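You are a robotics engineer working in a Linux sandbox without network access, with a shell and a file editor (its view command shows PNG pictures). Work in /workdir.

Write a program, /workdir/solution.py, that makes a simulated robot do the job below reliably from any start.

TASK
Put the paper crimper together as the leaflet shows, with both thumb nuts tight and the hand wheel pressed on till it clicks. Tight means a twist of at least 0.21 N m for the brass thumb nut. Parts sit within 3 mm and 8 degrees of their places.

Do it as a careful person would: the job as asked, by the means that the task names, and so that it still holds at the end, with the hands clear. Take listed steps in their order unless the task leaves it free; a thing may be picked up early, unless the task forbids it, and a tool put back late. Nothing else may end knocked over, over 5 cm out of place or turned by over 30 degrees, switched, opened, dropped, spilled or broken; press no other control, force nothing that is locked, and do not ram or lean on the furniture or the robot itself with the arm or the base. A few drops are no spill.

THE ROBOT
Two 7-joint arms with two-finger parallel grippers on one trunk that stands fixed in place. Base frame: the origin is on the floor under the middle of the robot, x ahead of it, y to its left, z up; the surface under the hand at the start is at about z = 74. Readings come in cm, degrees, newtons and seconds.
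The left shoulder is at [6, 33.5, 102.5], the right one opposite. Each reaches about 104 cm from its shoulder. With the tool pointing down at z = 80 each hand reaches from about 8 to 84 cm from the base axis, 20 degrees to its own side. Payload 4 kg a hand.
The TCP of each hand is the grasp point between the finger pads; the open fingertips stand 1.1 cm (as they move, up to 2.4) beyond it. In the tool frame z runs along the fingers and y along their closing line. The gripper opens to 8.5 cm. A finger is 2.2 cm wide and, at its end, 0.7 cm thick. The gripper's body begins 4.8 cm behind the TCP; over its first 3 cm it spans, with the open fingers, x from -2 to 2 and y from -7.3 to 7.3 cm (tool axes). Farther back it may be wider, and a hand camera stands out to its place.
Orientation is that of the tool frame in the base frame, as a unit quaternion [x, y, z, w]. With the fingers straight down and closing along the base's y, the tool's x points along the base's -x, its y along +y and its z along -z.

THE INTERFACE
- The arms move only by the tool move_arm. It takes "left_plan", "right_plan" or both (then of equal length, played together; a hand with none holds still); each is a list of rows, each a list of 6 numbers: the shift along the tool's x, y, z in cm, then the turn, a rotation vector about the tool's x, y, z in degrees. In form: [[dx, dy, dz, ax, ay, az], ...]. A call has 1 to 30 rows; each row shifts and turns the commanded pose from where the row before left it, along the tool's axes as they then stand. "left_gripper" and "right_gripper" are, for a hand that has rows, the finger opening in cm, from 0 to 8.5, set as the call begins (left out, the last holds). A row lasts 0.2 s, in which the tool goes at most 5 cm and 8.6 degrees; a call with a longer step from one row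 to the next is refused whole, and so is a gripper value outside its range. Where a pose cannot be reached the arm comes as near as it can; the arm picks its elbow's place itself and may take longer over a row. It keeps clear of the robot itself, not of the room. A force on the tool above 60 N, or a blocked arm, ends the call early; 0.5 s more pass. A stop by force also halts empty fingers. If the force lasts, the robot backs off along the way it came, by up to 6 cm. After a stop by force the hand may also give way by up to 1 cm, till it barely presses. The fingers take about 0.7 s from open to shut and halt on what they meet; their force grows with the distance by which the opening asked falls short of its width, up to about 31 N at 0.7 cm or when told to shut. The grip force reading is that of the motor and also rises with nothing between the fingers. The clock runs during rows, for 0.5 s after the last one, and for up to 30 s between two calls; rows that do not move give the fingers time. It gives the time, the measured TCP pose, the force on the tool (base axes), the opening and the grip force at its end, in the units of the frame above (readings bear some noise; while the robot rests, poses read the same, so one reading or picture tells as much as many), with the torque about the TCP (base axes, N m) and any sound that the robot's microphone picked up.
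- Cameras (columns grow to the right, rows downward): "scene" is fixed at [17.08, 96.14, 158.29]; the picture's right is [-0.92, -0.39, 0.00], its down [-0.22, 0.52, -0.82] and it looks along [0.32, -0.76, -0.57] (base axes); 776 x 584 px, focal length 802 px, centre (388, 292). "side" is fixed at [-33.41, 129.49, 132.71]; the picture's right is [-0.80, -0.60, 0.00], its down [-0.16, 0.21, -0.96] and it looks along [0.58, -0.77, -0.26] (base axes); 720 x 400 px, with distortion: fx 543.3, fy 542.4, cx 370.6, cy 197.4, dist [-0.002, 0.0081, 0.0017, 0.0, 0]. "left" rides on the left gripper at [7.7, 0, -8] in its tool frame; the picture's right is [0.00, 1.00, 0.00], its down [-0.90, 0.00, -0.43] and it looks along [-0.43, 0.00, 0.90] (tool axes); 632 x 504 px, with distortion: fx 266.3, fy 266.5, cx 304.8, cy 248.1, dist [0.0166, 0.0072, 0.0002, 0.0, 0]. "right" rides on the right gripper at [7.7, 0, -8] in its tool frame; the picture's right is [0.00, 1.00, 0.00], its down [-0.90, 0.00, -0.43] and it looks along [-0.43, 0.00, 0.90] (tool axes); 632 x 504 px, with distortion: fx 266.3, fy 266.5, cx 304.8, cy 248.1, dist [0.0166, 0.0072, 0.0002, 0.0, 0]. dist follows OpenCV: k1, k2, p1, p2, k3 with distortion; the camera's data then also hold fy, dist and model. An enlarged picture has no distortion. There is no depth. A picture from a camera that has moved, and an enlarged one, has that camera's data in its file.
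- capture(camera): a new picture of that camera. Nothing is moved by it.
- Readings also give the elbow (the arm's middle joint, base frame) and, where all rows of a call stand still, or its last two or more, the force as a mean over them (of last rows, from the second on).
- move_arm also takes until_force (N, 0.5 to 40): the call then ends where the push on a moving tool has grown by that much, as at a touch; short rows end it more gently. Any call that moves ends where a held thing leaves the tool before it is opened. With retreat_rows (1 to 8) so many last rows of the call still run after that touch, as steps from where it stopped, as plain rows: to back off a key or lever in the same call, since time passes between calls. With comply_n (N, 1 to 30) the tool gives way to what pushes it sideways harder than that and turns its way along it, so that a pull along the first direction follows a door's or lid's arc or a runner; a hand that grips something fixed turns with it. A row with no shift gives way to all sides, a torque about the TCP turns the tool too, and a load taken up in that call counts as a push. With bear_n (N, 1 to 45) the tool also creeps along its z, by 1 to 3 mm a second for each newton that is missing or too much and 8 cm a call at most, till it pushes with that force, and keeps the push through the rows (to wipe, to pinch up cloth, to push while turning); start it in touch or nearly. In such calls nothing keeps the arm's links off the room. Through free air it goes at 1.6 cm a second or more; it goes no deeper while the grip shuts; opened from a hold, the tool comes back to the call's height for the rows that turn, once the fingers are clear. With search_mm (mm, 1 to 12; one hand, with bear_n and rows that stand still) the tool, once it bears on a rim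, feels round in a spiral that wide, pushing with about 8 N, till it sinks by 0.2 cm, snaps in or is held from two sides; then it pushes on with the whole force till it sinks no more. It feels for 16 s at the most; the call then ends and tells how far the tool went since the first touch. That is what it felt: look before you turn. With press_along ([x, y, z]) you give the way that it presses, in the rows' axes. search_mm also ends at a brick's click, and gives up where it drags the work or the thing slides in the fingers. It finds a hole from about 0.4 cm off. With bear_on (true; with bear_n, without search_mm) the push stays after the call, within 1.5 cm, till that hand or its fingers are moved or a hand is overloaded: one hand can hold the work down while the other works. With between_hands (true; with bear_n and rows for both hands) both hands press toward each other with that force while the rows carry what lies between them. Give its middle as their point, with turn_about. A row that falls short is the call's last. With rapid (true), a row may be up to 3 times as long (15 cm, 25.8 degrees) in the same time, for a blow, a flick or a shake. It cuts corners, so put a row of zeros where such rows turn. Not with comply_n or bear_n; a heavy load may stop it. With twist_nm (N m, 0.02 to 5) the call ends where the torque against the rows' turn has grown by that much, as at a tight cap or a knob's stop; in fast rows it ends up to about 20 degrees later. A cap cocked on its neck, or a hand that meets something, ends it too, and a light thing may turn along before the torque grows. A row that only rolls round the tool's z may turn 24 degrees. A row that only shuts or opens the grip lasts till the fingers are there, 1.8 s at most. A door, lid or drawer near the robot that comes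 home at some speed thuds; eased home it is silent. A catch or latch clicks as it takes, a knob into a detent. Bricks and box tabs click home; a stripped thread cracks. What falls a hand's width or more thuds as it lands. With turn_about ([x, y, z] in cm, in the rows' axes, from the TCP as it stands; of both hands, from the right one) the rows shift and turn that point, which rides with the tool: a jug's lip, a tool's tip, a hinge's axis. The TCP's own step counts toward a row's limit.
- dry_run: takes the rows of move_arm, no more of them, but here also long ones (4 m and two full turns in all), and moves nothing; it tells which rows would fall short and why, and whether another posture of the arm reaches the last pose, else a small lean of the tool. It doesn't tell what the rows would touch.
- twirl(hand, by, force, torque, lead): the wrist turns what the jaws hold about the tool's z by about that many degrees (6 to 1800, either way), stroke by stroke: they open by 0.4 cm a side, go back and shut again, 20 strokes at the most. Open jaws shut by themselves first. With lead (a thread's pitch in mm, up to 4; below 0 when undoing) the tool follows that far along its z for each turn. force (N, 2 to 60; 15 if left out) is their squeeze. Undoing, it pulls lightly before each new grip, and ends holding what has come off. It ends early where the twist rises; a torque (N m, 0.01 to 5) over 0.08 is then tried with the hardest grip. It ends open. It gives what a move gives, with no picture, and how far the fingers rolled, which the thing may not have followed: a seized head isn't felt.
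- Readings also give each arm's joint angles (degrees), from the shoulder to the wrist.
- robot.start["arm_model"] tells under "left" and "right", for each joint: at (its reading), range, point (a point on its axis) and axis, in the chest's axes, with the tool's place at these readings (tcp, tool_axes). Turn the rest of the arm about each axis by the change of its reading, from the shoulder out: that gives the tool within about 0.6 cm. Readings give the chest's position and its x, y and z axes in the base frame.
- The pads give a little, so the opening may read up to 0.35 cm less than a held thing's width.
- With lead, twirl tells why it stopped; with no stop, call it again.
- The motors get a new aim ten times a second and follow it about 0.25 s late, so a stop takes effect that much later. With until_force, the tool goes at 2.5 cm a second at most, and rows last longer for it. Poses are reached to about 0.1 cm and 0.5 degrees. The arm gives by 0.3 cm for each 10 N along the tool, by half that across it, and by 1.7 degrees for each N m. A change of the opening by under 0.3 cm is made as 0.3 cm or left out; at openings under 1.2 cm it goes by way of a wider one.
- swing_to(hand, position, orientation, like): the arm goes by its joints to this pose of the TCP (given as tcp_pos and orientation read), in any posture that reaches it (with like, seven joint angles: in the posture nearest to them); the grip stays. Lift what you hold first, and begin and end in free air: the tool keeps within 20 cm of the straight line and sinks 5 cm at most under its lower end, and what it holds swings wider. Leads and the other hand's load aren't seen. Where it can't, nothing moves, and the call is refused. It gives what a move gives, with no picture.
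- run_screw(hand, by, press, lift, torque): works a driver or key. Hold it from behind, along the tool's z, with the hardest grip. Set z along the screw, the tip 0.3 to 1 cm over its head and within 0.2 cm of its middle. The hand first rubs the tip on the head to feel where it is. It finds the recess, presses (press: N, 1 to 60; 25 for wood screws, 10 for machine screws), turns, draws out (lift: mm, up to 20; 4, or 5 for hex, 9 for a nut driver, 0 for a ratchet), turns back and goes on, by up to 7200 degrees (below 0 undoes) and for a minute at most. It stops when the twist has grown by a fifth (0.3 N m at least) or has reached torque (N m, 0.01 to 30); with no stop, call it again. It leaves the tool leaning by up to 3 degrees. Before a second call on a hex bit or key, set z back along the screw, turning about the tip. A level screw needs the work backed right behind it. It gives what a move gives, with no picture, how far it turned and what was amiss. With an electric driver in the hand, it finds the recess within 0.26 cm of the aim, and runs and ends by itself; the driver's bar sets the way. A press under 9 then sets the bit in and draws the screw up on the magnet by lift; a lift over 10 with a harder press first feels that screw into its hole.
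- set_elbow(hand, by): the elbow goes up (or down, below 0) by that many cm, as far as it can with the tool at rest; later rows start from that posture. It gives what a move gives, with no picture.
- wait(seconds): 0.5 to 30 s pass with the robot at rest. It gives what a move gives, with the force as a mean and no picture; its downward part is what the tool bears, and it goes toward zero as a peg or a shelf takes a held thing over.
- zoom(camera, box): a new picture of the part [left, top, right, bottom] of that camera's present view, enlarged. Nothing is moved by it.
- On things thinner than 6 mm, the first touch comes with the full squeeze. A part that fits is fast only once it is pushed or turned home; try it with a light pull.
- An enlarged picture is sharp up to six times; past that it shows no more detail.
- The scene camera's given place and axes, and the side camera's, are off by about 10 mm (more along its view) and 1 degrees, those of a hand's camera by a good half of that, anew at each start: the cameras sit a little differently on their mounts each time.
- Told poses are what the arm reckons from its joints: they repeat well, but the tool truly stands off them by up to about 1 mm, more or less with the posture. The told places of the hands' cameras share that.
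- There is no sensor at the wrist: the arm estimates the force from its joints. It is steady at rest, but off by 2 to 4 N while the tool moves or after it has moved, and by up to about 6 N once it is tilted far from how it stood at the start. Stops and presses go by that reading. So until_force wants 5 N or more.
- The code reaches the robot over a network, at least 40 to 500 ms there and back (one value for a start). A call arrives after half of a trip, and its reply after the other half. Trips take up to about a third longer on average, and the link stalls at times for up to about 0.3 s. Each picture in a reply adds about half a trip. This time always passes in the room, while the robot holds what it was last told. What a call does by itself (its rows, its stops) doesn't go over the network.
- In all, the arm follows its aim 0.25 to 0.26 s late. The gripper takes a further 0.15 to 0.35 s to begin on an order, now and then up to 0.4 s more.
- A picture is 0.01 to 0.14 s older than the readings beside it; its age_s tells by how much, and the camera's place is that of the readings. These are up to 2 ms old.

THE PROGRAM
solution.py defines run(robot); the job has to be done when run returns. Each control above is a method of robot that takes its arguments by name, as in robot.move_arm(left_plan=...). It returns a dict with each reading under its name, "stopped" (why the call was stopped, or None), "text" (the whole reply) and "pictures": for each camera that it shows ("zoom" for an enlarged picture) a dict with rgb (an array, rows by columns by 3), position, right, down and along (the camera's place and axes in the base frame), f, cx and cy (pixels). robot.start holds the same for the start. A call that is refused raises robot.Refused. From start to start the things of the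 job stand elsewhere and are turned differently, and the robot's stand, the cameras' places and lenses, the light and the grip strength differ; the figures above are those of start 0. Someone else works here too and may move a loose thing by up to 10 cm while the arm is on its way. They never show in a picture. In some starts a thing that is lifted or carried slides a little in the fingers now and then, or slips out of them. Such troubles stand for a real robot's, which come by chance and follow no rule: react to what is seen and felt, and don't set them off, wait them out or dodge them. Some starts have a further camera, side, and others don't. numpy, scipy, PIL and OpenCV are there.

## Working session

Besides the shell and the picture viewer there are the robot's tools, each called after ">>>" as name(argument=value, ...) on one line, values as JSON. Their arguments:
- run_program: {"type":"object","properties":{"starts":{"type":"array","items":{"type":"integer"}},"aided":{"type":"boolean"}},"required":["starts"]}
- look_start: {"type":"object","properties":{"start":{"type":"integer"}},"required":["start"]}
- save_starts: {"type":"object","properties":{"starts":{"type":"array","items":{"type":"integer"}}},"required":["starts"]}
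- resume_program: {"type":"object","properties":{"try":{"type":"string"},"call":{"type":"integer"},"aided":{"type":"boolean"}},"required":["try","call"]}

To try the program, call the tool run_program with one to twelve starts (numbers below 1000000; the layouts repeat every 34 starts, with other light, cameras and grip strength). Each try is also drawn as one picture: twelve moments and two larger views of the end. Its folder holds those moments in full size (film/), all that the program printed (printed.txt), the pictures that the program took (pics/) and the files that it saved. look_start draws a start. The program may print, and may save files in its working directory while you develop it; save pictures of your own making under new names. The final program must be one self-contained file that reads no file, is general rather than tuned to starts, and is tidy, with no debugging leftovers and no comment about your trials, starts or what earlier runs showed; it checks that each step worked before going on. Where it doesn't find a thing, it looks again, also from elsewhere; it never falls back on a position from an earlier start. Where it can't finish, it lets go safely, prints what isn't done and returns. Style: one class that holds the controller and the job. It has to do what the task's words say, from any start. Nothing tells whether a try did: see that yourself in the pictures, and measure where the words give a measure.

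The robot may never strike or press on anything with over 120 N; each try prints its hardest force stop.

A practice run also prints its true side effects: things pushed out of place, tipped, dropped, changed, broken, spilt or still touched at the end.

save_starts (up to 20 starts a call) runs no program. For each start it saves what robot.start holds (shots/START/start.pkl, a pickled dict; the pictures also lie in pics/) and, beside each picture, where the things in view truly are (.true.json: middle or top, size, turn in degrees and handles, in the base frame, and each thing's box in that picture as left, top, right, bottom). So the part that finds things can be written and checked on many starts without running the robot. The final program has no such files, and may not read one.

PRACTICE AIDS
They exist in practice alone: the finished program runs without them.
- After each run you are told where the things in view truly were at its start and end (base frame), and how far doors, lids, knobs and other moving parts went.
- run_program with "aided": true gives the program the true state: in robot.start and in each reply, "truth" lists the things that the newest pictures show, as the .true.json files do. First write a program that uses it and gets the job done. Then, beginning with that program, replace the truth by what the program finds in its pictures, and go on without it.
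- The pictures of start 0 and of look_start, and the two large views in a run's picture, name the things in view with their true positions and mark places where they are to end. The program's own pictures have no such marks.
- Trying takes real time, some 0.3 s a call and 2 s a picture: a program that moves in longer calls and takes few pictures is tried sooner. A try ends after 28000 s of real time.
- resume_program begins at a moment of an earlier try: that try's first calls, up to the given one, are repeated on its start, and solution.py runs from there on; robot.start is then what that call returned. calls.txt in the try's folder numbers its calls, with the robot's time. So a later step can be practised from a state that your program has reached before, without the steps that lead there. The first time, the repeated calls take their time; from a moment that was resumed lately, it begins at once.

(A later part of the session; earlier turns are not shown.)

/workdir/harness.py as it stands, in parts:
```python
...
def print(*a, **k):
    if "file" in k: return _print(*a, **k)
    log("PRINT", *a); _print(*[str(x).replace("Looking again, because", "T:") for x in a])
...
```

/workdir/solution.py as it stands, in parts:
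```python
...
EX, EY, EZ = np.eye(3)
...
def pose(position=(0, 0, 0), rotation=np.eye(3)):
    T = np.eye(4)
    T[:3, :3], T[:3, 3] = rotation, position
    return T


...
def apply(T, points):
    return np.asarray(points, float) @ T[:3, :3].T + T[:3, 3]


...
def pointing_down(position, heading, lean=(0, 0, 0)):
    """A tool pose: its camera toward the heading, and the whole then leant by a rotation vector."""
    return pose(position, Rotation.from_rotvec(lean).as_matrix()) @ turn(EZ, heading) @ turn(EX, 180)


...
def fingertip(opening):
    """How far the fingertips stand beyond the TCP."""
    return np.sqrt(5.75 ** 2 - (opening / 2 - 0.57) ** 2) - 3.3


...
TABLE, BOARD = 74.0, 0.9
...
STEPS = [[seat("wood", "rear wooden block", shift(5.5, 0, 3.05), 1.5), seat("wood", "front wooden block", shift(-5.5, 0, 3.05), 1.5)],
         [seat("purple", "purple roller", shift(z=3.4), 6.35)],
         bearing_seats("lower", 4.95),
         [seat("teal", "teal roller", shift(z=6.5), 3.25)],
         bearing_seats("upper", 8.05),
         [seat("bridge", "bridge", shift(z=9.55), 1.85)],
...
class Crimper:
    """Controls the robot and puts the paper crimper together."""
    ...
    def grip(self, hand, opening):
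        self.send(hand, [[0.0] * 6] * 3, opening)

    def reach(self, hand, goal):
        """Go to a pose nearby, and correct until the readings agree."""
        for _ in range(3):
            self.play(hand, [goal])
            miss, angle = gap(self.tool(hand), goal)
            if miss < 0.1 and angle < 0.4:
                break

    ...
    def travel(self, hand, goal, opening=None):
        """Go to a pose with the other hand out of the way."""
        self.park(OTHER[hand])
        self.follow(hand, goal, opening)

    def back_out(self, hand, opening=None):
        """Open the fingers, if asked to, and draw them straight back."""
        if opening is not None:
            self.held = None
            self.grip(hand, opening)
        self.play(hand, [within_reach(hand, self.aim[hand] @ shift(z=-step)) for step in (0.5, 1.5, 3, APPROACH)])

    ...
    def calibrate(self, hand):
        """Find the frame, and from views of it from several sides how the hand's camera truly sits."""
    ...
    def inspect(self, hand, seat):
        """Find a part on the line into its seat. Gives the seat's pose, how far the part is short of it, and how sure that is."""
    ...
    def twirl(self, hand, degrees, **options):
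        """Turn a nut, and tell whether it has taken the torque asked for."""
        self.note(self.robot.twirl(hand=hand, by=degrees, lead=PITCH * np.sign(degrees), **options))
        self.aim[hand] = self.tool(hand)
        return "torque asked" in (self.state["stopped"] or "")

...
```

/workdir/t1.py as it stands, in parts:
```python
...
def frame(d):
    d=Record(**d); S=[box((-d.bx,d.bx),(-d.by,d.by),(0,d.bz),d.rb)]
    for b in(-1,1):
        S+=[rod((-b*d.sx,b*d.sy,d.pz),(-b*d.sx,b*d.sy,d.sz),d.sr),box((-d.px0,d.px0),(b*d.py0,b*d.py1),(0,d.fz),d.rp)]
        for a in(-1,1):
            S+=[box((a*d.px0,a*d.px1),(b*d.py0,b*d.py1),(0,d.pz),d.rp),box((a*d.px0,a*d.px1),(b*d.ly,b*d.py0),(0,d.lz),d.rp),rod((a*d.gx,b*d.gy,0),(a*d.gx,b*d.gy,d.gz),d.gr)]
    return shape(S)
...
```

View /workdir/v/end028.png

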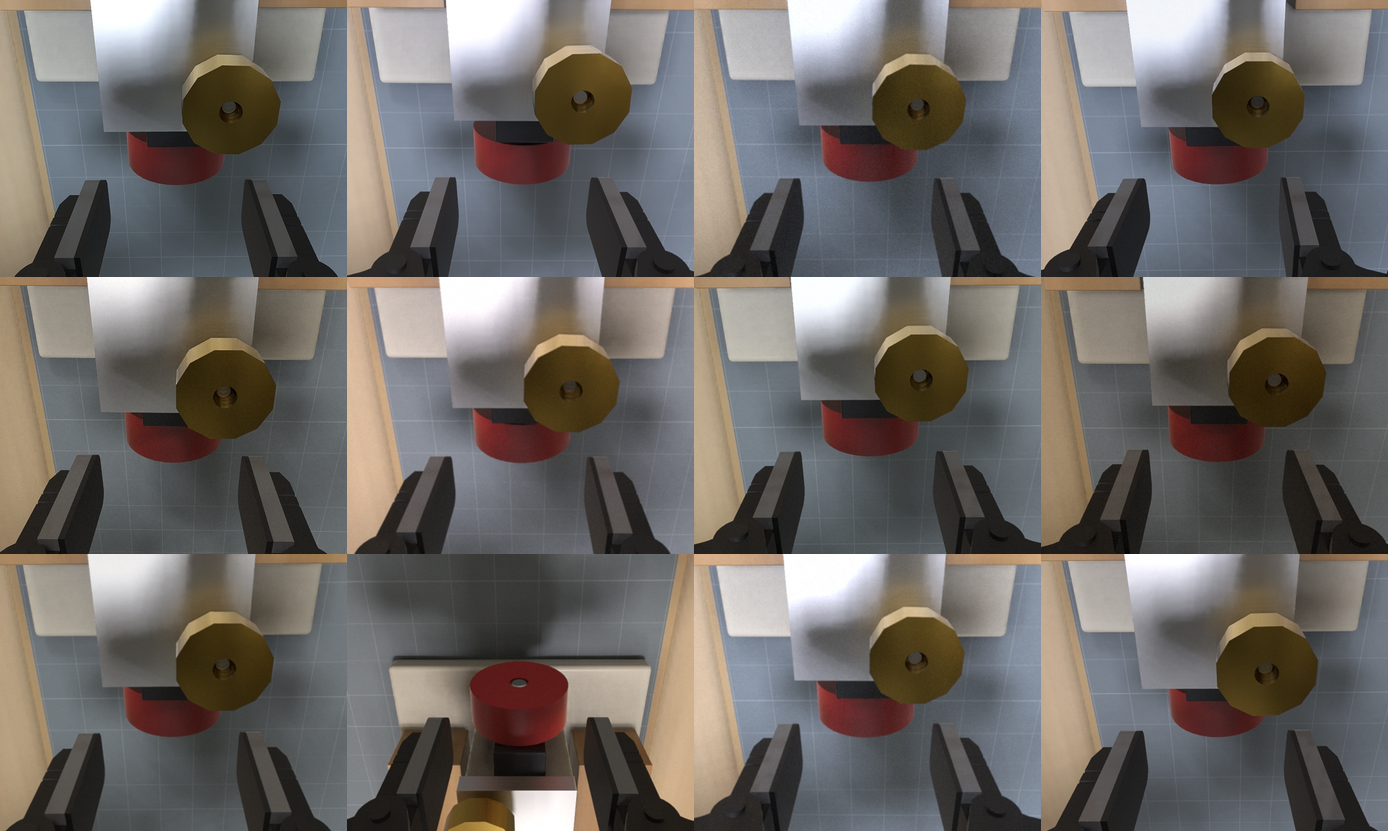

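View /workdir/runs/028_start31/film.png

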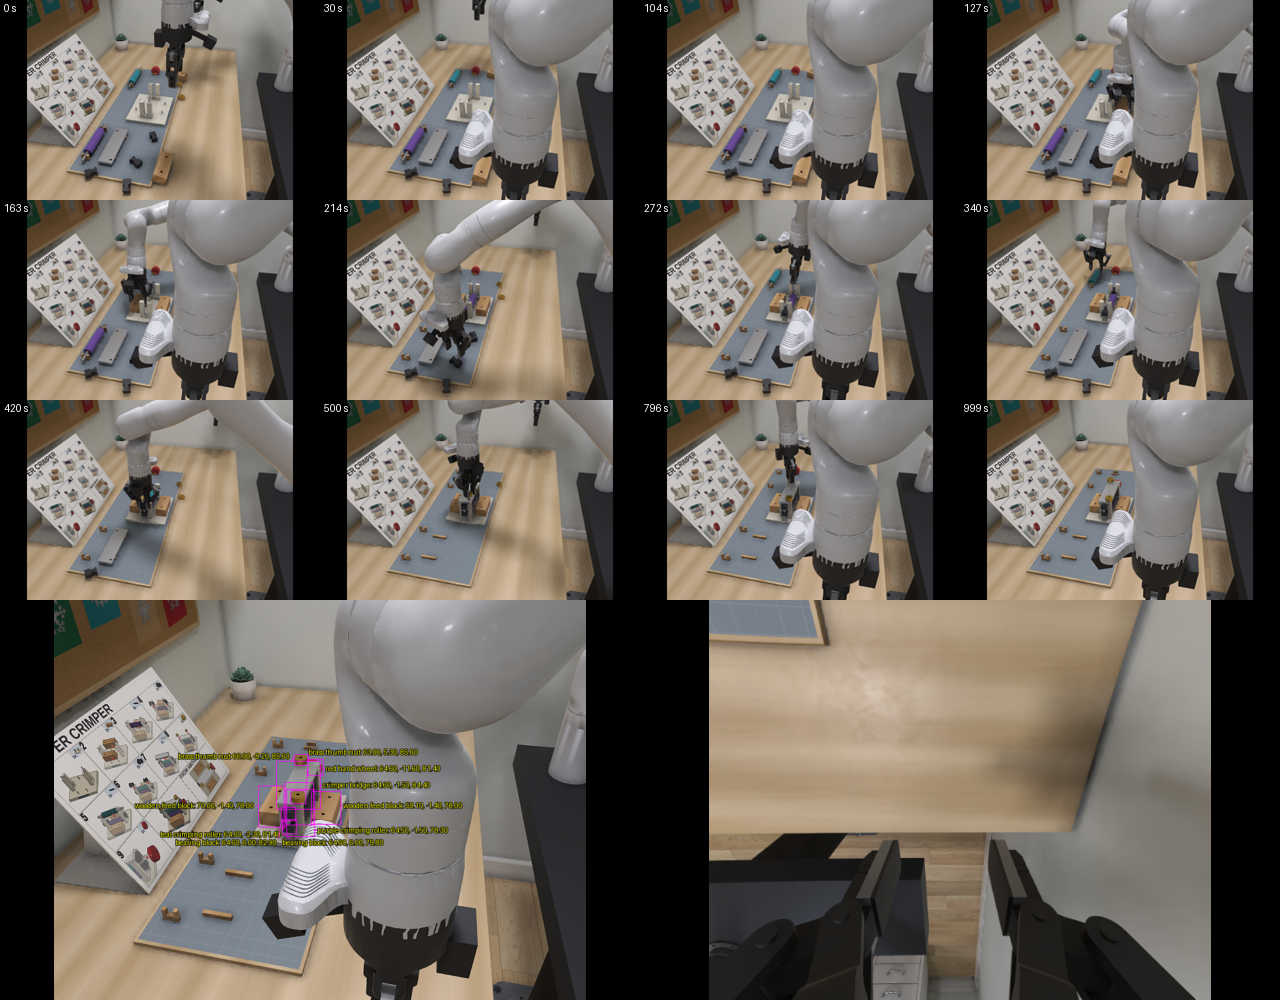

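```bash
cd /workdir && cat > tight_test.txt <<'E'


def run(robot):
    c = Crimper(robot)
    def truth(cam, tag):
        r = robot.capture(camera=cam)
        t = r["truth"]
        t = t["things"] if isinstance(t, dict) else t
        for x in t:
            if tag == "all" or "nut" in x["name"]:
                print(tag, x["name"], x.get("centre"), x.get("yaw"), x.get("tilt"))
        return t
    t = truth("scene", "some")
    c.frame = c.board = pose((FRAME[0], FRAME[1], TABLE + BOARD))
    c.filled = [s for step in STEPS for s in step]
    c.calibrate("right")
    print("frame seen", c.frame[:3, 3].round(3))
    truth("right", "all")
    hand = "right"
    for seat in STEPS[6]:
        place = apply(c.frame, seat.T[:3, 3]) + (fingertip(2.7) - 0.45) * EZ
        c.travel(hand, pointing_down(place + 4 * EZ, 0), 3.6)
        home, short, sure = c.inspect(hand, seat)
        place = home[:3, 3] + (fingertip(2.7) - 0.45) * EZ
        c.reach(hand, pointing_down(place, 0))
        truth(hand, seat.name + " before")
        for torque in (0.21, 0.25, 0.3, 0.4):
            c.twirl(hand, 40, torque=torque)
            print(seat.name, torque, c.state["stopped"])
            truth(hand, f"{seat.name} after {torque}")
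            c.grip(hand, 3.6)
        c.back_out(hand)
E
(cat final_028.py tight_test.txt; echo "FRAME = (64.5, -1.5)") > solution.py; python3 -c "compile(open('/workdir/solution.py').read(),'s','exec')"
```

```text
(no output)
```

>>> resume_program(try="028_start31", call=282, aided=true)

```text
start 31: the program crashed; ended at 1007 s after 6 calls; force stops 0; side effects: none; picture: runs/029_start31/film.png
truly, at the start (base frame, cm): wooden feed block middle [52.9, 27.8, 76.2], turned -92.0 degrees; wooden feed block middle [58.2, -30.4, 76.6], turned -17.0 degrees; purple crimping roller middle [78.8, 22.0, 76.7], turned -4.0 degrees; teal crimping roller middle [78.8, -25.1, 76.7], turned 1.0 degrees; bearing block middle [74.2, 34.3, 75.9], turned 35.0 degrees; bearing block middle [59.2, 14.9, 75.9], turned -60.0 degrees; bearing block middle [61.9, 27.4, 75.9], turned 156.0 degrees; bearing block middle [62.0, 36.1, 75.5], turned -73.0 degrees; crimper bridge middle [71.5, 22.0, 76.3], turned -90.0 degrees; brass thumb nut middle [55.8, -23.3, 75.6], turned 145.0 degrees; brass thumb nut middle [53.1, -13.7, 74.7], turned -79.0 degrees; red hand wheel middle [70.0, -32.4, 77.1], turned 0.0 degrees; crimper frame middle [64.5, -1.5, 80.4], turned -90.0 degrees; crimper project board middle [69.0, -1.5, 75.7], turned -90.0 degrees
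truly, at the end (base frame, cm): wooden feed block middle [70.0, -1.4, 78.0], turned -90.0 degrees; wooden feed block middle [59.1, -1.4, 78.0], turned 90.0 degrees; purple crimping roller middle [64.5, -1.5, 78.3], turned 178.0 degrees; teal crimping roller middle [64.6, -2.3, 81.4], turned 0.0 degrees; bearing block middle [64.5, -8.8, 82.9], turned -90.0 degrees; bearing block middle [64.5, -8.8, 79.8], turned -90.0 degrees; bearing block middle [64.6, 6.0, 79.8], turned 90.0 degrees; bearing block middle [64.6, 6.0, 82.9], turned 90.0 degrees; crimper bridge middle [64.6, -1.5, 84.4], turned -90.0 degrees; brass thumb nut middle [66.0, -8.2, 85.6], turned 106.0 degrees; brass thumb nut middle [63.0, 5.3, 85.6], turned -132.0 degrees; red hand wheel middle [64.6, -11.6, 81.4], turned 0.0 degrees; crimper frame middle [64.5, -1.4, 80.4], turned -90.0 degrees; crimper project board middle [69.0, -1.5, 75.7], turned -90.0 degrees
some brass thumb nut [66.0, -8.2, 85.6] 106.0 0
some brass thumb nut [63.0, 5.3, 85.6] -132.0 0
Traceback (most recent call last):
  File "solution.py", line 1628, in run
    c.calibrate("right")
    ~~~~~~~~~~~^^^^^^^^^
  File "solution.py", line 1091, in calibrate
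    view, frame = self.sight_frame(hand)
                  ~~~~~~~~~~~~~~~~^^^^^^
  File "solution.py", line 1077, in sight_frame
    raise RuntimeError("the frame is not in sight")
RuntimeError: the frame is not in sight
```

```bash
cd /workdir && cat > tight_test.txt <<'E'


def run(robot):
    c = Crimper(robot)
    def truth(cam, tag):
        t = robot.capture(camera=cam)["truth"]
        t = t["things"] if isinstance(t, dict) else t
        print(tag, [(x["centre"], x["yaw"]) for x in t if "nut" in x["name"]])
    c.frame = c.board = pose((FRAME[0], FRAME[1], TABLE + BOARD))
    c.filled = [s for step in STEPS for s in step]
    for hand, seat in zip(("left", "right"), STEPS[6]):
        place = apply(c.frame, seat.T[:3, 3]) + (fingertip(2.7) - 0.45) * EZ
        c.travel(hand, pointing_down(place + 4 * EZ, 0), 3.6)
        c.reach(hand, pointing_down(place, 0))
        truth(hand, seat.name + " before")
        for torque in (0.21, 0.25, 0.3, 0.4):
            c.twirl(hand, 40, torque=torque)
            print(seat.name, torque, c.state["stopped"])
            c.grip(hand, 3.6)
            truth(hand, f"   after {torque}")
        c.back_out(hand)
E
(cat final_028.py tight_test.txt; echo "FRAME = (64.53, -1.44)") > solution.py; python3 -c "compile(open('/workdir/solution.py').read(),'s','exec')"
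```

```text
(no output)
```

>>> resume_program(try="028_start31", call=282, aided=true)

```text
start 31: the program ran to its end; ended at 1119 s after 38 calls; force stops 0; side effects: none; picture: runs/030_start31/film.png
truly, at the start (base frame, cm): wooden feed block middle [52.9, 27.8, 76.2], turned -92.0 degrees; wooden feed block middle [58.2, -30.4, 76.6], turned -17.0 degrees; purple crimping roller middle [78.8, 22.0, 76.7], turned -4.0 degrees; teal crimping roller middle [78.8, -25.1, 76.7], turned 1.0 degrees; bearing block middle [74.2, 34.3, 75.9], turned 35.0 degrees; bearing block middle [59.2, 14.9, 75.9], turned -60.0 degrees; bearing block middle [61.9, 27.4, 75.9], turned 156.0 degrees; bearing block middle [62.0, 36.1, 75.5], turned -73.0 degrees; crimper bridge middle [71.5, 22.0, 76.3], turned -90.0 degrees; brass thumb nut middle [55.8, -23.3, 75.6], turned 145.0 degrees; brass thumb nut middle [53.1, -13.7, 74.7], turned -79.0 degrees; red hand wheel middle [70.0, -32.4, 77.1], turned 0.0 degrees; crimper frame middle [64.5, -1.5, 80.4], turned -90.0 degrees; crimper project board middle [69.0, -1.5, 75.7], turned -90.0 degrees
truly, at the end (base frame, cm): wooden feed block middle [70.0, -1.4, 78.0], turned -90.0 degrees; wooden feed block middle [59.1, -1.4, 78.0], turned 90.0 degrees; purple crimping roller middle [64.5, -1.5, 78.3], turned 180.0 degrees; teal crimping roller middle [64.6, -2.3, 81.4], turned 0.0 degrees; bearing block middle [64.6, -8.8, 82.9], turned -90.0 degrees; bearing block middle [64.5, -8.8, 79.8], turned -90.0 degrees; bearing block middle [64.6, 6.0, 79.8], turned 90.0 degrees; bearing block middle [64.6, 6.0, 82.9], turned 90.0 degrees; crimper bridge middle [64.6, -1.5, 84.4], turned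 -90.0 degrees; brass thumb nut middle [66.0, -8.1, 85.6], turned 103.0 degrees; brass thumb nut middle [63.0, 5.3, 85.6], turned -133.0 degrees; red hand wheel middle [64.6, -11.6, 81.4], turned 0.0 degrees; crimper frame middle [64.5, -1.4, 80.4], turned -90.0 degrees; crimper project board middle [69.0, -1.5, 75.7], turned -90.0 degrees; crimper leaflet middle [96.3, 3.7, 87.3], turned -88.0 degrees
left thumb nut before [([66.0, -8.2, 85.6], 106.0), ([63.0, 5.3, 85.6], -132.0)]
left thumb nut 0.21 the twist at the wrist rose to the torque asked for
   after 0.21 [([66.0, -8.2, 85.6], 106.0), ([63.0, 5.3, 85.6], -132.0)]
left thumb nut 0.25 the twist at the wrist rose to the torque asked for
   after 0.25 [([66.0, -8.1, 85.6], 106.0), ([63.0, 5.3, 85.6], -133.0)]
left thumb nut 0.3 the twist at the wrist rose to the torque asked for
   after 0.3 [([66.0, -8.1, 85.6], 106.0), ([63.0, 5.3, 85.6], -133.0)]
left thumb nut 0.4 None
   after 0.4 [([66.0, -8.1, 85.6], 106.0), ([63.0, 5.3, 85.6], -133.0)]
right thumb nut before [([66.0, -8.1, 85.6], 106.0), ([63.0, 5.3, 85.6], -133.0)]
right thumb nut 0.21 the twist at the wrist rose to the torque asked for
   after 0.21 [([66.0, -8.1, 85.6], 104.0), ([63.0, 5.3, 85.6], -133.0)]
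right thumb nut 0.25 the twist at the wrist rose to the torque asked for
   after 0.25 [([66.0, -8.1, 85.6], 104.0), ([63.0, 5.3, 85.6], -133.0)]
right thumb nut 0.3 the twist at the wrist rose to the torque asked for
   after 0.3 [([66.0, -8.1, 85.6], 103.0), ([63.0, 5.3, 85.6], -133.0)]
right thumb nut 0.4 None
   after 0.4 [([66.0, -8.1, 85.6], 103.0), ([63.0, 5.3, 85.6], -133.0)]
```

```bash
cd /workdir && cp final_028.py solution.py && cmp solution.py runs/028_start20/solution.py && echo same && python3 -c "print([(s,s%34) for s in (4100,4203,4306,4409,4512,4615,4718,4821,4924,5027)])"
```

```text
same
[(4100, 20), (4203, 21), (4306, 22), (4409, 23), (4512, 24), (4615, 25), (4718, 26), (4821, 27), (4924, 28), (5027, 29)]
```

>>> run_program(starts=[4100,4203,4306,4409,4512,4615,4718,4821,4924,5027,32,33])

```text
start 4100: the program ran to its end; ended at 1035 s after 271 calls; force stops 0; side effects: none; picture: runs/031_start4100/film.png
truly, at the start (base frame, cm): wooden feed block middle [56.0, 16.6, 76.6], turned 140.0 degrees; wooden feed block middle [58.0, -17.9, 76.6], turned -54.0 degrees; purple crimping roller middle [78.8, 22.0, 76.7], turned -5.0 degrees; teal crimping roller middle [78.8, -25.1, 76.7], turned 0.0 degrees; bearing block middle [64.6, 19.9, 75.9], turned 30.0 degrees; bearing block middle [73.1, 34.1, 75.9], turned 112.0 degrees; bearing block middle [65.7, 37.4, 75.1], turned 31.0 degrees; bearing block middle [58.1, 35.2, 75.7], turned 103.0 degrees; crimper bridge middle [71.5, 22.0, 76.3], turned -90.0 degrees; brass thumb nut middle [64.1, -29.3, 75.6], turned 70.0 degrees; brass thumb nut middle [53.7, -30.5, 74.7], turned -15.0 degrees; red hand wheel middle [70.0, -32.4, 77.1], turned 0.0 degrees; crimper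 frame middle [64.5, -1.5, 80.4], turned -90.0 degrees
truly, at the end (base frame, cm): wooden feed block middle [59.1, -1.5, 78.0], turned 90.0 degrees; wooden feed block middle [70.0, -1.5, 78.0], turned -90.0 degrees; purple crimping roller middle [64.5, -1.5, 78.3], turned 2.0 degrees; teal crimping roller middle [64.5, -2.4, 81.4], turned 1.0 degrees; bearing block middle [64.5, 6.0, 79.8], turned 90.0 degrees; bearing block middle [64.5, -8.8, 79.8], turned -90.0 degrees; bearing block middle [64.5, -8.8, 82.9], turned -90.0 degrees; bearing block middle [64.5, 6.0, 82.9], turned 90.0 degrees; crimper bridge middle [64.6, -1.5, 84.4], turned -90.0 degrees; brass thumb nut middle [66.0, -8.2, 85.6], turned 17.0 degrees; brass thumb nut middle [63.0, 5.2, 85.6], turned -13.0 degrees; red hand wheel middle [64.5, -11.6, 81.4], turned 0.0 degrees
The crimper is put together.

start 4203: the program ran to its end; ended at 1213 s after 344 calls; force stops 0; side effects: none; picture: runs/031_start4203/film.png
truly, at the start (base frame, cm): wooden feed block middle [61.2, 31.3, 76.4], turned 37.0 degrees; wooden feed block middle [53.5, -34.1, 76.2], turned 88.0 degrees; purple crimping roller middle [78.8, 17.0, 76.7], turned -4.0 degrees; teal crimping roller middle [78.8, -30.1, 76.7], turned 1.0 degrees; bearing block middle [64.8, 12.5, 75.9], turned -109.0 degrees; bearing block middle [62.1, 19.4, 75.9], turned 69.0 degrees; bearing block middle [52.6, 21.2, 75.1], turned -93.0 degrees; bearing block middle [85.3, 19.9, 75.1], turned 98.0 degrees; crimper bridge middle [71.5, 17.0, 76.3], turned -90.0 degrees; brass thumb nut middle [63.6, -37.1, 75.6], turned 39.0 degrees; brass thumb nut middle [61.9, -27.7, 75.6], turned -169.0 degrees; red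 hand wheel middle [70.0, -37.4, 77.1], turned 0.0 degrees; crimper frame middle [64.5, -6.5, 80.4], turned -90.0 degrees; crimper project board middle [69.0, -6.5, 75.7], turned -90.0 degrees
truly, at the end (base frame, cm): wooden feed block middle [59.1, -6.5, 78.0], turned -90.0 degrees; wooden feed block middle [70.1, -6.5, 78.0], turned -90.0 degrees; purple crimping roller middle [64.5, -6.5, 78.3], turned 180.0 degrees; teal crimping roller middle [64.5, -7.4, 81.4], turned 179.0 degrees; bearing block middle [64.5, -13.8, 79.8], turned -90.0 degrees; bearing block middle [64.6, 1.0, 79.8], turned 90.0 degrees; bearing block middle [64.6, -13.9, 82.9], turned -90.0 degrees; bearing block middle [64.5, 0.9, 82.9], turned 90.0 degrees; crimper bridge middle [64.5, -6.5, 84.4], turned -90.0 degrees; brass thumb nut middle [63.0, 0.2, 85.6], turned -14.0 degrees; brass thumb nut middle [66.0, -13.2, 85.6], turned 134.0 degrees; red hand wheel middle [64.6, -16.7, 81.4], turned 0.0 degrees
Looking again, because the wood has left the fingers
Looking again, because the wood has left the fingers
The crimper is put together.

start 4306: the program ran to its end; ended at 1082 s after 269 calls; force stops 0; side effects: none; picture: runs/031_start4306/film.png
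truly, at the start (base frame, cm): wooden feed block middle [58.5, 21.5, 76.6], turned -90.0 degrees; wooden feed block middle [52.8, -12.2, 76.3], turned -171.0 degrees; purple crimping roller middle [78.8, 27.0, 76.7], turned -4.0 degrees; teal crimping roller middle [78.8, -20.1, 76.7], turned 0.0 degrees; bearing block middle [53.6, 32.5, 75.5], turned -141.0 degrees; bearing block middle [64.2, 40.3, 75.6], turned -56.0 degrees; bearing block middle [64.8, 25.7, 75.9], turned 90.0 degrees; bearing block middle [53.3, 16.8, 75.0], turned -110.0 degrees; crimper bridge middle [71.5, 27.0, 76.3], turned -90.0 degrees; brass thumb nut middle [65.5, -33.3, 75.2], turned -35.0 degrees; brass thumb nut middle [55.5, -18.8, 75.6], turned 159.0 degrees; red hand wheel middle [70.0, -27.4, 77.1], turned 0.0 degrees; crimper frame middle [64.5, 3.5, 80.4], turned -90.0 degrees; crimper project board middle [69.0, 3.5, 75.7], turned -90.0 degrees
truly, at the end (base frame, cm): wooden feed block middle [59.1, 3.4, 78.0], turned 90.0 degrees; wooden feed block middle [70.1, 3.5, 78.0], turned -90.0 degrees; purple crimping roller middle [64.6, 3.5, 78.3], turned 0.0 degrees; teal crimping roller middle [64.5, 2.6, 81.4], turned 0.0 degrees; bearing block middle [64.5, -3.8, 82.9], turned -90.0 degrees; bearing block middle [64.5, 10.9, 82.9], turned 90.0 degrees; bearing block middle [64.5, 10.9, 79.8], turned 90.0 degrees; bearing block middle [64.5, -3.9, 79.8], turned -90.0 degrees; crimper bridge middle [64.6, 3.5, 84.4], turned 90.0 degrees; brass thumb nut middle [63.0, 10.2, 85.6], turned 46.0 degrees; brass thumb nut middle [66.1, -3.2, 85.6], turned 102.0 degrees; red hand wheel middle [64.5, -6.6, 81.4], turned 0.0 degrees
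Looking again, because the wood has left the fingers
The crimper is put together.

start 4409: the program ran to its end; ended at 967 s after 284 calls; force stops 0; side effects: none; picture: runs/031_start4409/film.png
truly, at the start (base frame, cm): wooden feed block middle [43.8, 22.3, 76.4], turned 49.0 degrees; wooden feed block middle [46.8, -25.7, 76.6], turned 102.0 degrees; purple crimping roller middle [68.8, 27.0, 76.7], turned -3.0 degrees; teal crimping roller middle [68.8, -20.1, 76.7], turned 3.0 degrees; bearing block middle [50.5, 31.1, 75.9], turned -80.0 degrees; bearing block middle [48.6, 37.4, 75.9], turned -83.0 degrees; bearing block middle [54.5, 41.9, 75.1], turned 169.0 degrees; bearing block middle [54.8, 22.4, 75.9], turned -176.0 degrees; crimper bridge middle [61.5, 27.0, 76.3], turned -90.0 degrees; brass thumb nut middle [74.2, -20.0, 74.9], turned 93.0 degrees; brass thumb nut middle [62.0, -22.1, 75.6], turned 42.0 degrees; red hand wheel middle [60.0, -27.4, 77.1], turned 0.0 degrees; crimper frame middle [54.5, 3.5, 80.4], turned -90.0 degrees; crimper project board middle [59.0, 3.5, 75.7], turned -90.0 degrees
truly, at the end (base frame, cm): wooden feed block middle [49.1, 3.5, 78.0], turned 90.0 degrees; wooden feed block middle [60.0, 3.6, 78.0], turned 90.0 degrees; purple crimping roller middle [54.5, 3.5, 78.3], turned 179.0 degrees; teal crimping roller middle [54.6, 2.6, 81.4], turned 179.0 degrees; bearing block middle [54.5, -3.8, 79.8], turned -90.0 degrees; bearing block middle [54.5, -3.9, 82.9], turned -90.0 degrees; bearing block middle [54.6, 10.9, 82.9], turned 90.0 degrees; bearing block middle [54.6, 10.9, 79.8], turned 90.0 degrees; crimper bridge middle [54.6, 3.5, 84.4], turned 90.0 degrees; brass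 thumb nut middle [53.0, 10.2, 85.6], turned 75.0 degrees; brass thumb nut middle [56.0, -3.2, 85.6], turned 12.0 degrees; red hand wheel middle [54.6, -6.6, 81.4], turned 0.0 degrees
The crimper is put together.

start 4512: the program ran to its end; ended at 923 s after 262 calls; force stops 0; side effects: none; picture: runs/031_start4512/film.png
truly, at the start (base frame, cm): wooden feed block middle [47.9, 19.7, 76.3], turned -67.0 degrees; wooden feed block middle [52.6, -20.3, 76.6], turned -27.0 degrees; purple crimping roller middle [73.8, 27.0, 76.7], turned -2.0 degrees; teal crimping roller middle [73.8, -20.1, 76.7], turned 3.0 degrees; bearing block middle [48.1, 29.7, 75.0], turned -112.0 degrees; bearing block middle [54.3, 39.6, 75.9], turned -121.0 degrees; bearing block middle [59.8, 25.7, 75.9], turned 90.0 degrees; bearing block middle [59.8, 17.3, 75.9], turned -90.0 degrees; crimper bridge middle [66.5, 27.0, 76.3], turned -90.0 degrees; brass thumb nut middle [48.1, -2.9, 74.7], turned 99.0 degrees; brass thumb nut middle [52.3, -28.5, 75.6], turned -70.0 degrees; red hand wheel middle [65.0, -27.4, 77.1], turned 0.0 degrees; crimper frame middle [59.5, 3.5, 80.4], turned -90.0 degrees; crimper project board middle [64.0, 3.5, 75.7], turned -90.0 degrees
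truly, at the end (base frame, cm): wooden feed block middle [65.0, 3.5, 78.0], turned -90.0 degrees; wooden feed block middle [54.1, 3.5, 78.0], turned 90.0 degrees; purple crimping roller middle [59.6, 3.5, 78.3], turned 0.0 degrees; teal crimping roller middle [59.5, 2.4, 81.4], turned 1.0 degrees; bearing block middle [59.5, -3.9, 82.9], turned -90.0 degrees; bearing block middle [59.5, -3.9, 79.8], turned -90.0 degrees; bearing block middle [59.6, 10.9, 79.8], turned 90.0 degrees; bearing block middle [59.6, 10.8, 82.9], turned 90.0 degrees; crimper bridge middle [59.5, 3.4, 84.4], turned 90.0 degrees; brass thumb nut middle [58.0, 10.2, 85.6], turned -162.0 degrees; brass thumb nut middle [61.1, -3.2, 85.6], turned -48.0 degrees; red hand wheel middle [59.5, -6.8, 81.4], turned 0.0 degrees
The crimper is put together.

start 4615: the program ran to its end; ended at 1109 s after 335 calls; force stops 0; side effects: none; picture: runs/031_start4615/film.png
truly, at the start (base frame, cm): wooden feed block middle [52.2, 25.7, 76.6], turned 6.0 degrees; wooden feed block middle [52.8, -12.1, 76.6], turned 37.0 degrees; purple crimping roller middle [73.8, 27.0, 76.7], turned -7.0 degrees; teal crimping roller middle [73.8, -20.1, 76.7], turned -2.0 degrees; bearing block middle [48.4, 38.3, 75.0], turned -101.0 degrees; bearing block middle [67.3, 38.2, 75.9], turned -17.0 degrees; bearing block middle [53.3, 35.8, 75.9], turned 18.0 degrees; bearing block middle [60.4, 30.9, 75.9], turned -77.0 degrees; crimper bridge middle [66.5, 27.0, 76.3], turned -90.0 degrees; brass thumb nut middle [69.4, -20.3, 75.6], turned -5.0 degrees; brass thumb nut middle [80.0, -20.8, 74.7], turned -158.0 degrees; red hand wheel middle [65.0, -27.4, 77.1], turned 0.0 degrees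; crimper frame middle [59.5, 3.5, 80.4], turned -90.0 degrees; crimper project board middle [64.0, 3.5, 75.7], turned -90.0 degrees
truly, at the end (base frame, cm): wooden feed block middle [65.0, 3.4, 78.0], turned -90.0 degrees; wooden feed block middle [54.1, 3.4, 78.0], turned 90.0 degrees; purple crimping roller middle [59.6, 3.4, 78.3], turned 0.0 degrees; teal crimping roller middle [59.5, 2.5, 81.4], turned 1.0 degrees; bearing block middle [59.5, 10.8, 82.9], turned 90.0 degrees; bearing block middle [59.5, -3.9, 79.8], turned -90.0 degrees; bearing block middle [59.5, 10.9, 79.8], turned 90.0 degrees; bearing block middle [59.5, -3.9, 82.9], turned -90.0 degrees; crimper bridge middle [59.6, 3.4, 84.4], turned 90.0 degrees; brass thumb nut middle [61.0, -3.2, 85.6], turned 104.0 degrees; brass thumb nut middle [58.0, 10.2, 85.6], turned 108.0 degrees; red hand wheel middle [59.5, -6.7, 81.4], turned 0.0 degrees
Looking again, because the nut has left the fingers
Looking again, because the nut has left the fingers
The crimper is put together.

start 4718: the program ran to its end; ended at 1005 s after 270 calls; force stops 0; side effects: none; picture: runs/031_start4718/film.png
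truly, at the start (base frame, cm): wooden feed block middle [50.2, 18.0, 76.6], turned 92.0 degrees; wooden feed block middle [43.9, -22.1, 76.4], turned -132.0 degrees; purple crimping roller middle [68.8, 17.0, 76.7], turned -11.0 degrees; teal crimping roller middle [68.8, -30.1, 76.7], turned -6.0 degrees; bearing block middle [45.9, 25.6, 75.9], turned -176.0 degrees; bearing block middle [54.8, 23.3, 75.9], turned -90.0 degrees; bearing block middle [54.3, 28.6, 75.9], turned -137.0 degrees; bearing block middle [54.1, 10.4, 75.9], turned 176.0 degrees; crimper bridge middle [61.5, 17.0, 76.3], turned -90.0 degrees; brass thumb nut middle [74.9, -35.1, 74.7], turned 103.0 degrees; brass thumb nut middle [43.2, -36.7, 74.7], turned -84.0 degrees; red hand wheel middle [60.0, -37.4, 77.1], turned 0.0 degrees; crimper frame middle [54.5, -6.5, 80.4], turned -90.0 degrees; crimper project board middle [59.0, -6.5, 75.7], turned -90.0 degrees
truly, at the end (base frame, cm): wooden feed block middle [60.1, -6.5, 78.0], turned 90.0 degrees; wooden feed block middle [49.0, -6.5, 78.0], turned -90.0 degrees; purple crimping roller middle [54.6, -6.5, 78.3], turned 0.0 degrees; teal crimping roller middle [54.5, -7.4, 81.4], turned 0.0 degrees; bearing block middle [54.6, 0.9, 79.8], turned 90.0 degrees; bearing block middle [54.5, 0.9, 82.9], turned 90.0 degrees; bearing block middle [54.5, -13.8, 82.9], turned -90.0 degrees; bearing block middle [54.6, -13.9, 79.8], turned -90.0 degrees; crimper bridge middle [54.6, -6.6, 84.4], turned 90.0 degrees; brass thumb nut middle [56.0, -13.2, 85.6], turned 102.0 degrees; brass thumb nut middle [53.0, 0.2, 85.6], turned -74.0 degrees; red hand wheel middle [54.5, -16.6, 81.4], turned 0.0 degrees
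The crimper is put together.

start 4821: the program ran to its end; ended at 1028 s after 246 calls; force stops 0; side effects: none; picture: runs/031_start4821/film.png
truly, at the start (base frame, cm): wooden feed block middle [61.6, 17.9, 76.6], turned 165.0 degrees; wooden feed block middle [59.1, -17.1, 76.6], turned -55.0 degrees; purple crimping roller middle [78.8, 27.0, 76.7], turned -2.0 degrees; teal crimping roller middle [78.8, -20.1, 76.7], turned 3.0 degrees; bearing block middle [57.8, 40.2, 75.7], turned 35.0 degrees; bearing block middle [70.6, 40.2, 75.6], turned 33.0 degrees; bearing block middle [54.1, 30.6, 75.6], turned 12.0 degrees; bearing block middle [63.6, 40.0, 75.7], turned 120.0 degrees; crimper bridge middle [71.5, 27.0, 76.3], turned -90.0 degrees; brass thumb nut middle [66.3, -33.3, 75.2], turned -88.0 degrees; brass thumb nut middle [57.8, -28.0, 75.6], turned -26.0 degrees; red hand wheel middle [70.0, -27.4, 77.1], turned 0.0 degrees; crimper frame middle [64.5, 3.5, 80.4], turned -90.0 degrees; crimper project board middle [69.0, 3.5, 75.7], turned -90.0 degrees
truly, at the end (base frame, cm): wooden feed block middle [59.0, 3.4, 78.0], turned 90.0 degrees; wooden feed block middle [70.1, 3.5, 78.0], turned -90.0 degrees; purple crimping roller middle [64.6, 3.5, 78.3], turned 1.0 degrees; teal crimping roller middle [64.5, 2.4, 81.4], turned 1.0 degrees; bearing block middle [64.5, -3.9, 79.8], turned -90.0 degrees; bearing block middle [64.6, -3.9, 82.9], turned -90.0 degrees; bearing block middle [64.5, 10.9, 79.8], turned 90.0 degrees; bearing block middle [64.5, 10.8, 82.9], turned 90.0 degrees; crimper bridge middle [64.5, 3.4, 84.4], turned 90.0 degrees; brass thumb nut middle [63.0, 10.2, 85.6], turned 19.0 degrees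; brass thumb nut middle [66.0, -3.2, 85.6], turned -48.0 degrees; red hand wheel middle [64.5, -6.8, 81.4], turned 0.0 degrees
The crimper is put together.

start 4924: the program ran to its end; ended at 1025 s after 268 calls; force stops 0; side effects: none; picture: runs/031_start4924/film.png
truly, at the start (base frame, cm): wooden feed block middle [54.5, 29.4, 76.5], turned -62.0 degrees; wooden feed block middle [58.5, -12.0, 76.6], turned 22.0 degrees; purple crimping roller middle [78.8, 32.0, 76.7], turned -5.0 degrees; teal crimping roller middle [78.8, -15.1, 76.7], turned 1.0 degrees; bearing block middle [69.7, 45.8, 75.0], turned -175.0 degrees; bearing block middle [58.6, 46.3, 75.4], turned 151.0 degrees; bearing block middle [64.7, 45.8, 75.5], turned -102.0 degrees; bearing block middle [64.8, 26.6, 75.9], turned -4.0 degrees; crimper bridge middle [71.5, 32.0, 76.3], turned -90.0 degrees; brass thumb nut middle [55.5, -29.1, 74.7], turned 1.0 degrees; brass thumb nut middle [72.5, -14.6, 75.6], turned 50.0 degrees; red hand wheel middle [70.0, -22.4, 77.1], turned 0.0 degrees; crimper frame middle [64.5, 8.5, 80.4], turned -90.0 degrees; crimper project board middle [69.0, 8.5, 75.7], turned -90.0 degrees
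truly, at the end (base frame, cm): wooden feed block middle [70.1, 8.6, 78.0], turned 90.0 degrees; wooden feed block middle [59.0, 8.6, 78.0], turned 90.0 degrees; purple crimping roller middle [64.6, 8.5, 78.3], turned 0.0 degrees; teal crimping roller middle [64.5, 7.4, 81.4], turned 0.0 degrees; bearing block middle [64.5, 1.1, 82.9], turned -90.0 degrees; bearing block middle [64.6, 15.9, 79.8], turned 90.0 degrees; bearing block middle [64.6, 15.9, 82.9], turned 90.0 degrees; bearing block middle [64.5, 1.1, 79.8], turned -90.0 degrees; crimper bridge middle [64.5, 8.5, 84.4], turned 90.0 degrees; brass thumb nut middle [66.0, 1.8, 85.6], turned -46.0 degrees; brass thumb nut middle [63.0, 15.2, 85.6], turned -132.0 degrees; red hand wheel middle [64.5, -1.8, 81.4], turned 0.0 degrees
The crimper is put together.

start 5027: the program ran to its end; ended at 1063 s after 293 calls; force stops 0; side effects: none; picture: runs/031_start5027/film.png
truly, at the start (base frame, cm): wooden feed block middle [69.1, 30.7, 76.4], turned 172.0 degrees; wooden feed block middle [62.7, -20.9, 76.6], turned -177.0 degrees; purple crimping roller middle [83.8, 17.0, 76.7], turned -2.0 degrees; teal crimping roller middle [83.8, -30.1, 76.7], turned 3.0 degrees; bearing block middle [71.7, 21.8, 75.9], turned -91.0 degrees; bearing block middle [57.6, 29.0, 75.1], turned -92.0 degrees; bearing block middle [65.7, 7.1, 75.9], turned -9.0 degrees; bearing block middle [58.2, 11.8, 75.0], turned 81.0 degrees; crimper bridge middle [76.5, 17.0, 76.3], turned -90.0 degrees; brass thumb nut middle [68.1, -35.6, 75.6], turned 13.0 degrees; brass thumb nut middle [67.5, -41.1, 75.6], turned -34.0 degrees; red hand wheel middle [75.0, -37.4, 77.1], turned 0.0 degrees; crimper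 frame middle [69.5, -6.5, 80.4], turned -90.0 degrees
truly, at the end (base frame, cm): wooden feed block middle [75.0, -6.4, 78.0], turned 90.0 degrees; wooden feed block middle [64.1, -6.4, 78.0], turned -90.0 degrees; purple crimping roller middle [69.5, -6.5, 78.3], turned 179.0 degrees; teal crimping roller middle [69.5, -7.7, 81.4], turned 179.0 degrees; bearing block middle [69.5, 0.8, 82.9], turned 90.0 degrees; bearing block middle [69.5, -13.9, 82.9], turned -90.0 degrees; bearing block middle [69.6, 0.9, 79.8], turned 90.0 degrees; bearing block middle [69.6, -13.9, 79.8], turned -90.0 degrees; crimper bridge middle [69.6, -6.5, 84.4], turned -90.0 degrees; brass thumb nut middle [68.0, 0.2, 85.6], turned -11.0 degrees; brass thumb nut middle [71.1, -13.2, 85.6], turned -73.0 degrees; red hand wheel middle [69.5, -17.0, 81.4], turned 3.0 degrees
The crimper is put together.

start 32: the program ran to its end; ended at 1646 s after 473 calls; force stops 0; side effects: none; picture: runs/031_start32/film.png
truly, at the start (base frame, cm): wooden feed block middle [46.5, 15.1, 76.6], turned -1.0 degrees; wooden feed block middle [51.6, -28.2, 76.6], turned 2.0 degrees; purple crimping roller middle [68.8, 17.0, 76.7], turned -7.0 degrees; teal crimping roller middle [68.8, -30.1, 76.7], turned -2.0 degrees; bearing block middle [48.0, 26.1, 75.9], turned 9.0 degrees; bearing block middle [47.5, 21.1, 75.9], turned -134.0 degrees; bearing block middle [74.9, 22.9, 75.0], turned 104.0 degrees; bearing block middle [63.5, 29.5, 75.9], turned -103.0 degrees; crimper bridge middle [61.5, 17.0, 76.3], turned -90.0 degrees; brass thumb nut middle [44.3, -34.7, 75.2], turned 57.0 degrees; brass thumb nut middle [43.0, -27.8, 74.7], turned -108.0 degrees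; red hand wheel middle [60.0, -37.4, 77.1], turned 0.0 degrees; crimper frame middle [54.5, -6.5, 80.4], turned -90.0 degrees; crimper project board middle [59.0, -6.5, 75.7], turned -90.0 degrees
truly, at the end (base frame, cm): wooden feed block middle [49.1, -6.5, 78.0], turned 90.0 degrees; wooden feed block middle [60.1, -6.4, 78.0], turned 90.0 degrees; purple crimping roller middle [54.5, -6.5, 78.3], turned 180.0 degrees; teal crimping roller middle [54.5, -7.5, 81.4], turned 180.0 degrees; bearing block middle [54.5, 0.9, 79.8], turned 90.0 degrees; bearing block middle [54.6, -13.9, 79.8], turned -90.0 degrees; bearing block middle [54.5, -13.9, 82.9], turned -90.0 degrees; bearing block middle [54.5, 0.8, 82.9], turned 90.0 degrees; crimper bridge middle [54.5, -6.5, 84.4], turned 90.0 degrees; brass thumb nut middle [44.3, -34.8, 75.2], turned 55.0 degrees; brass thumb nut middle [53.0, 0.2, 85.6], turned -103.0 degrees; red hand wheel middle [60.0, -37.4, 77.1], turned 0.0 degrees
Looking again, because the wood has left the fingers
Looking again, because the wood has left the fingers
Looking again, because the bearing has left the fingers
Looking again, because the left arm fell short on its way
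Looking again, because the left arm fell short on its way
Looking again, because the left arm fell short on its way
Looking again, because the left arm fell short on its way
Looking again, because the left arm fell short on its way
Looking again, because the left arm fell short on its way
Not fitted: right thumb nut, hand wheel

start 33: the program ran to its end; ended at 1008 s after 268 calls; force stops 0; side effects: none; picture: runs/031_start33/film.png
truly, at the start (base frame, cm): wooden feed block middle [55.7, 25.8, 76.6], turned 9.0 degrees; wooden feed block middle [52.8, -9.8, 76.3], turned -68.0 degrees; purple crimping roller middle [78.8, 32.0, 76.7], turned -6.0 degrees; teal crimping roller middle [78.8, -15.1, 76.7], turned -1.0 degrees; bearing block middle [56.2, 40.4, 75.9], turned -89.0 degrees; bearing block middle [53.6, 34.7, 75.5], turned 47.0 degrees; bearing block middle [61.1, 32.8, 75.9], turned -25.0 degrees; bearing block middle [66.1, 43.5, 75.9], turned 129.0 degrees; crimper bridge middle [71.5, 32.0, 76.3], turned -90.0 degrees; brass thumb nut middle [78.5, -30.7, 74.7], turned 2.0 degrees; brass thumb nut middle [66.5, -18.1, 75.6], turned -142.0 degrees; red hand wheel middle [70.0, -22.4, 77.1], turned 0.0 degrees; crimper frame middle [64.5, 8.5, 80.4], turned -90.0 degrees; crimper project board middle [69.0, 8.5, 75.7], turned -90.0 degrees
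truly, at the end (base frame, cm): wooden feed block middle [59.1, 8.5, 78.0], turned -90.0 degrees; wooden feed block middle [70.1, 8.5, 78.0], turned -90.0 degrees; purple crimping roller middle [64.6, 8.6, 78.3], turned 0.0 degrees; teal crimping roller middle [64.5, 7.7, 81.4], turned 0.0 degrees; bearing block middle [64.5, 1.2, 79.8], turned -90.0 degrees; bearing block middle [64.5, 1.2, 82.9], turned -90.0 degrees; bearing block middle [64.5, 16.0, 82.9], turned 90.0 degrees; bearing block middle [64.6, 16.0, 79.8], turned 90.0 degrees; crimper bridge middle [64.6, 8.6, 84.4], turned 90.0 degrees; brass thumb nut middle [63.0, 15.2, 85.6], turned -102.0 degrees; brass thumb nut middle [66.1, 1.8, 85.6], turned -137.0 degrees; red hand wheel middle [64.5, -1.6, 81.4], turned 0.0 degrees
The crimper is put together.
```

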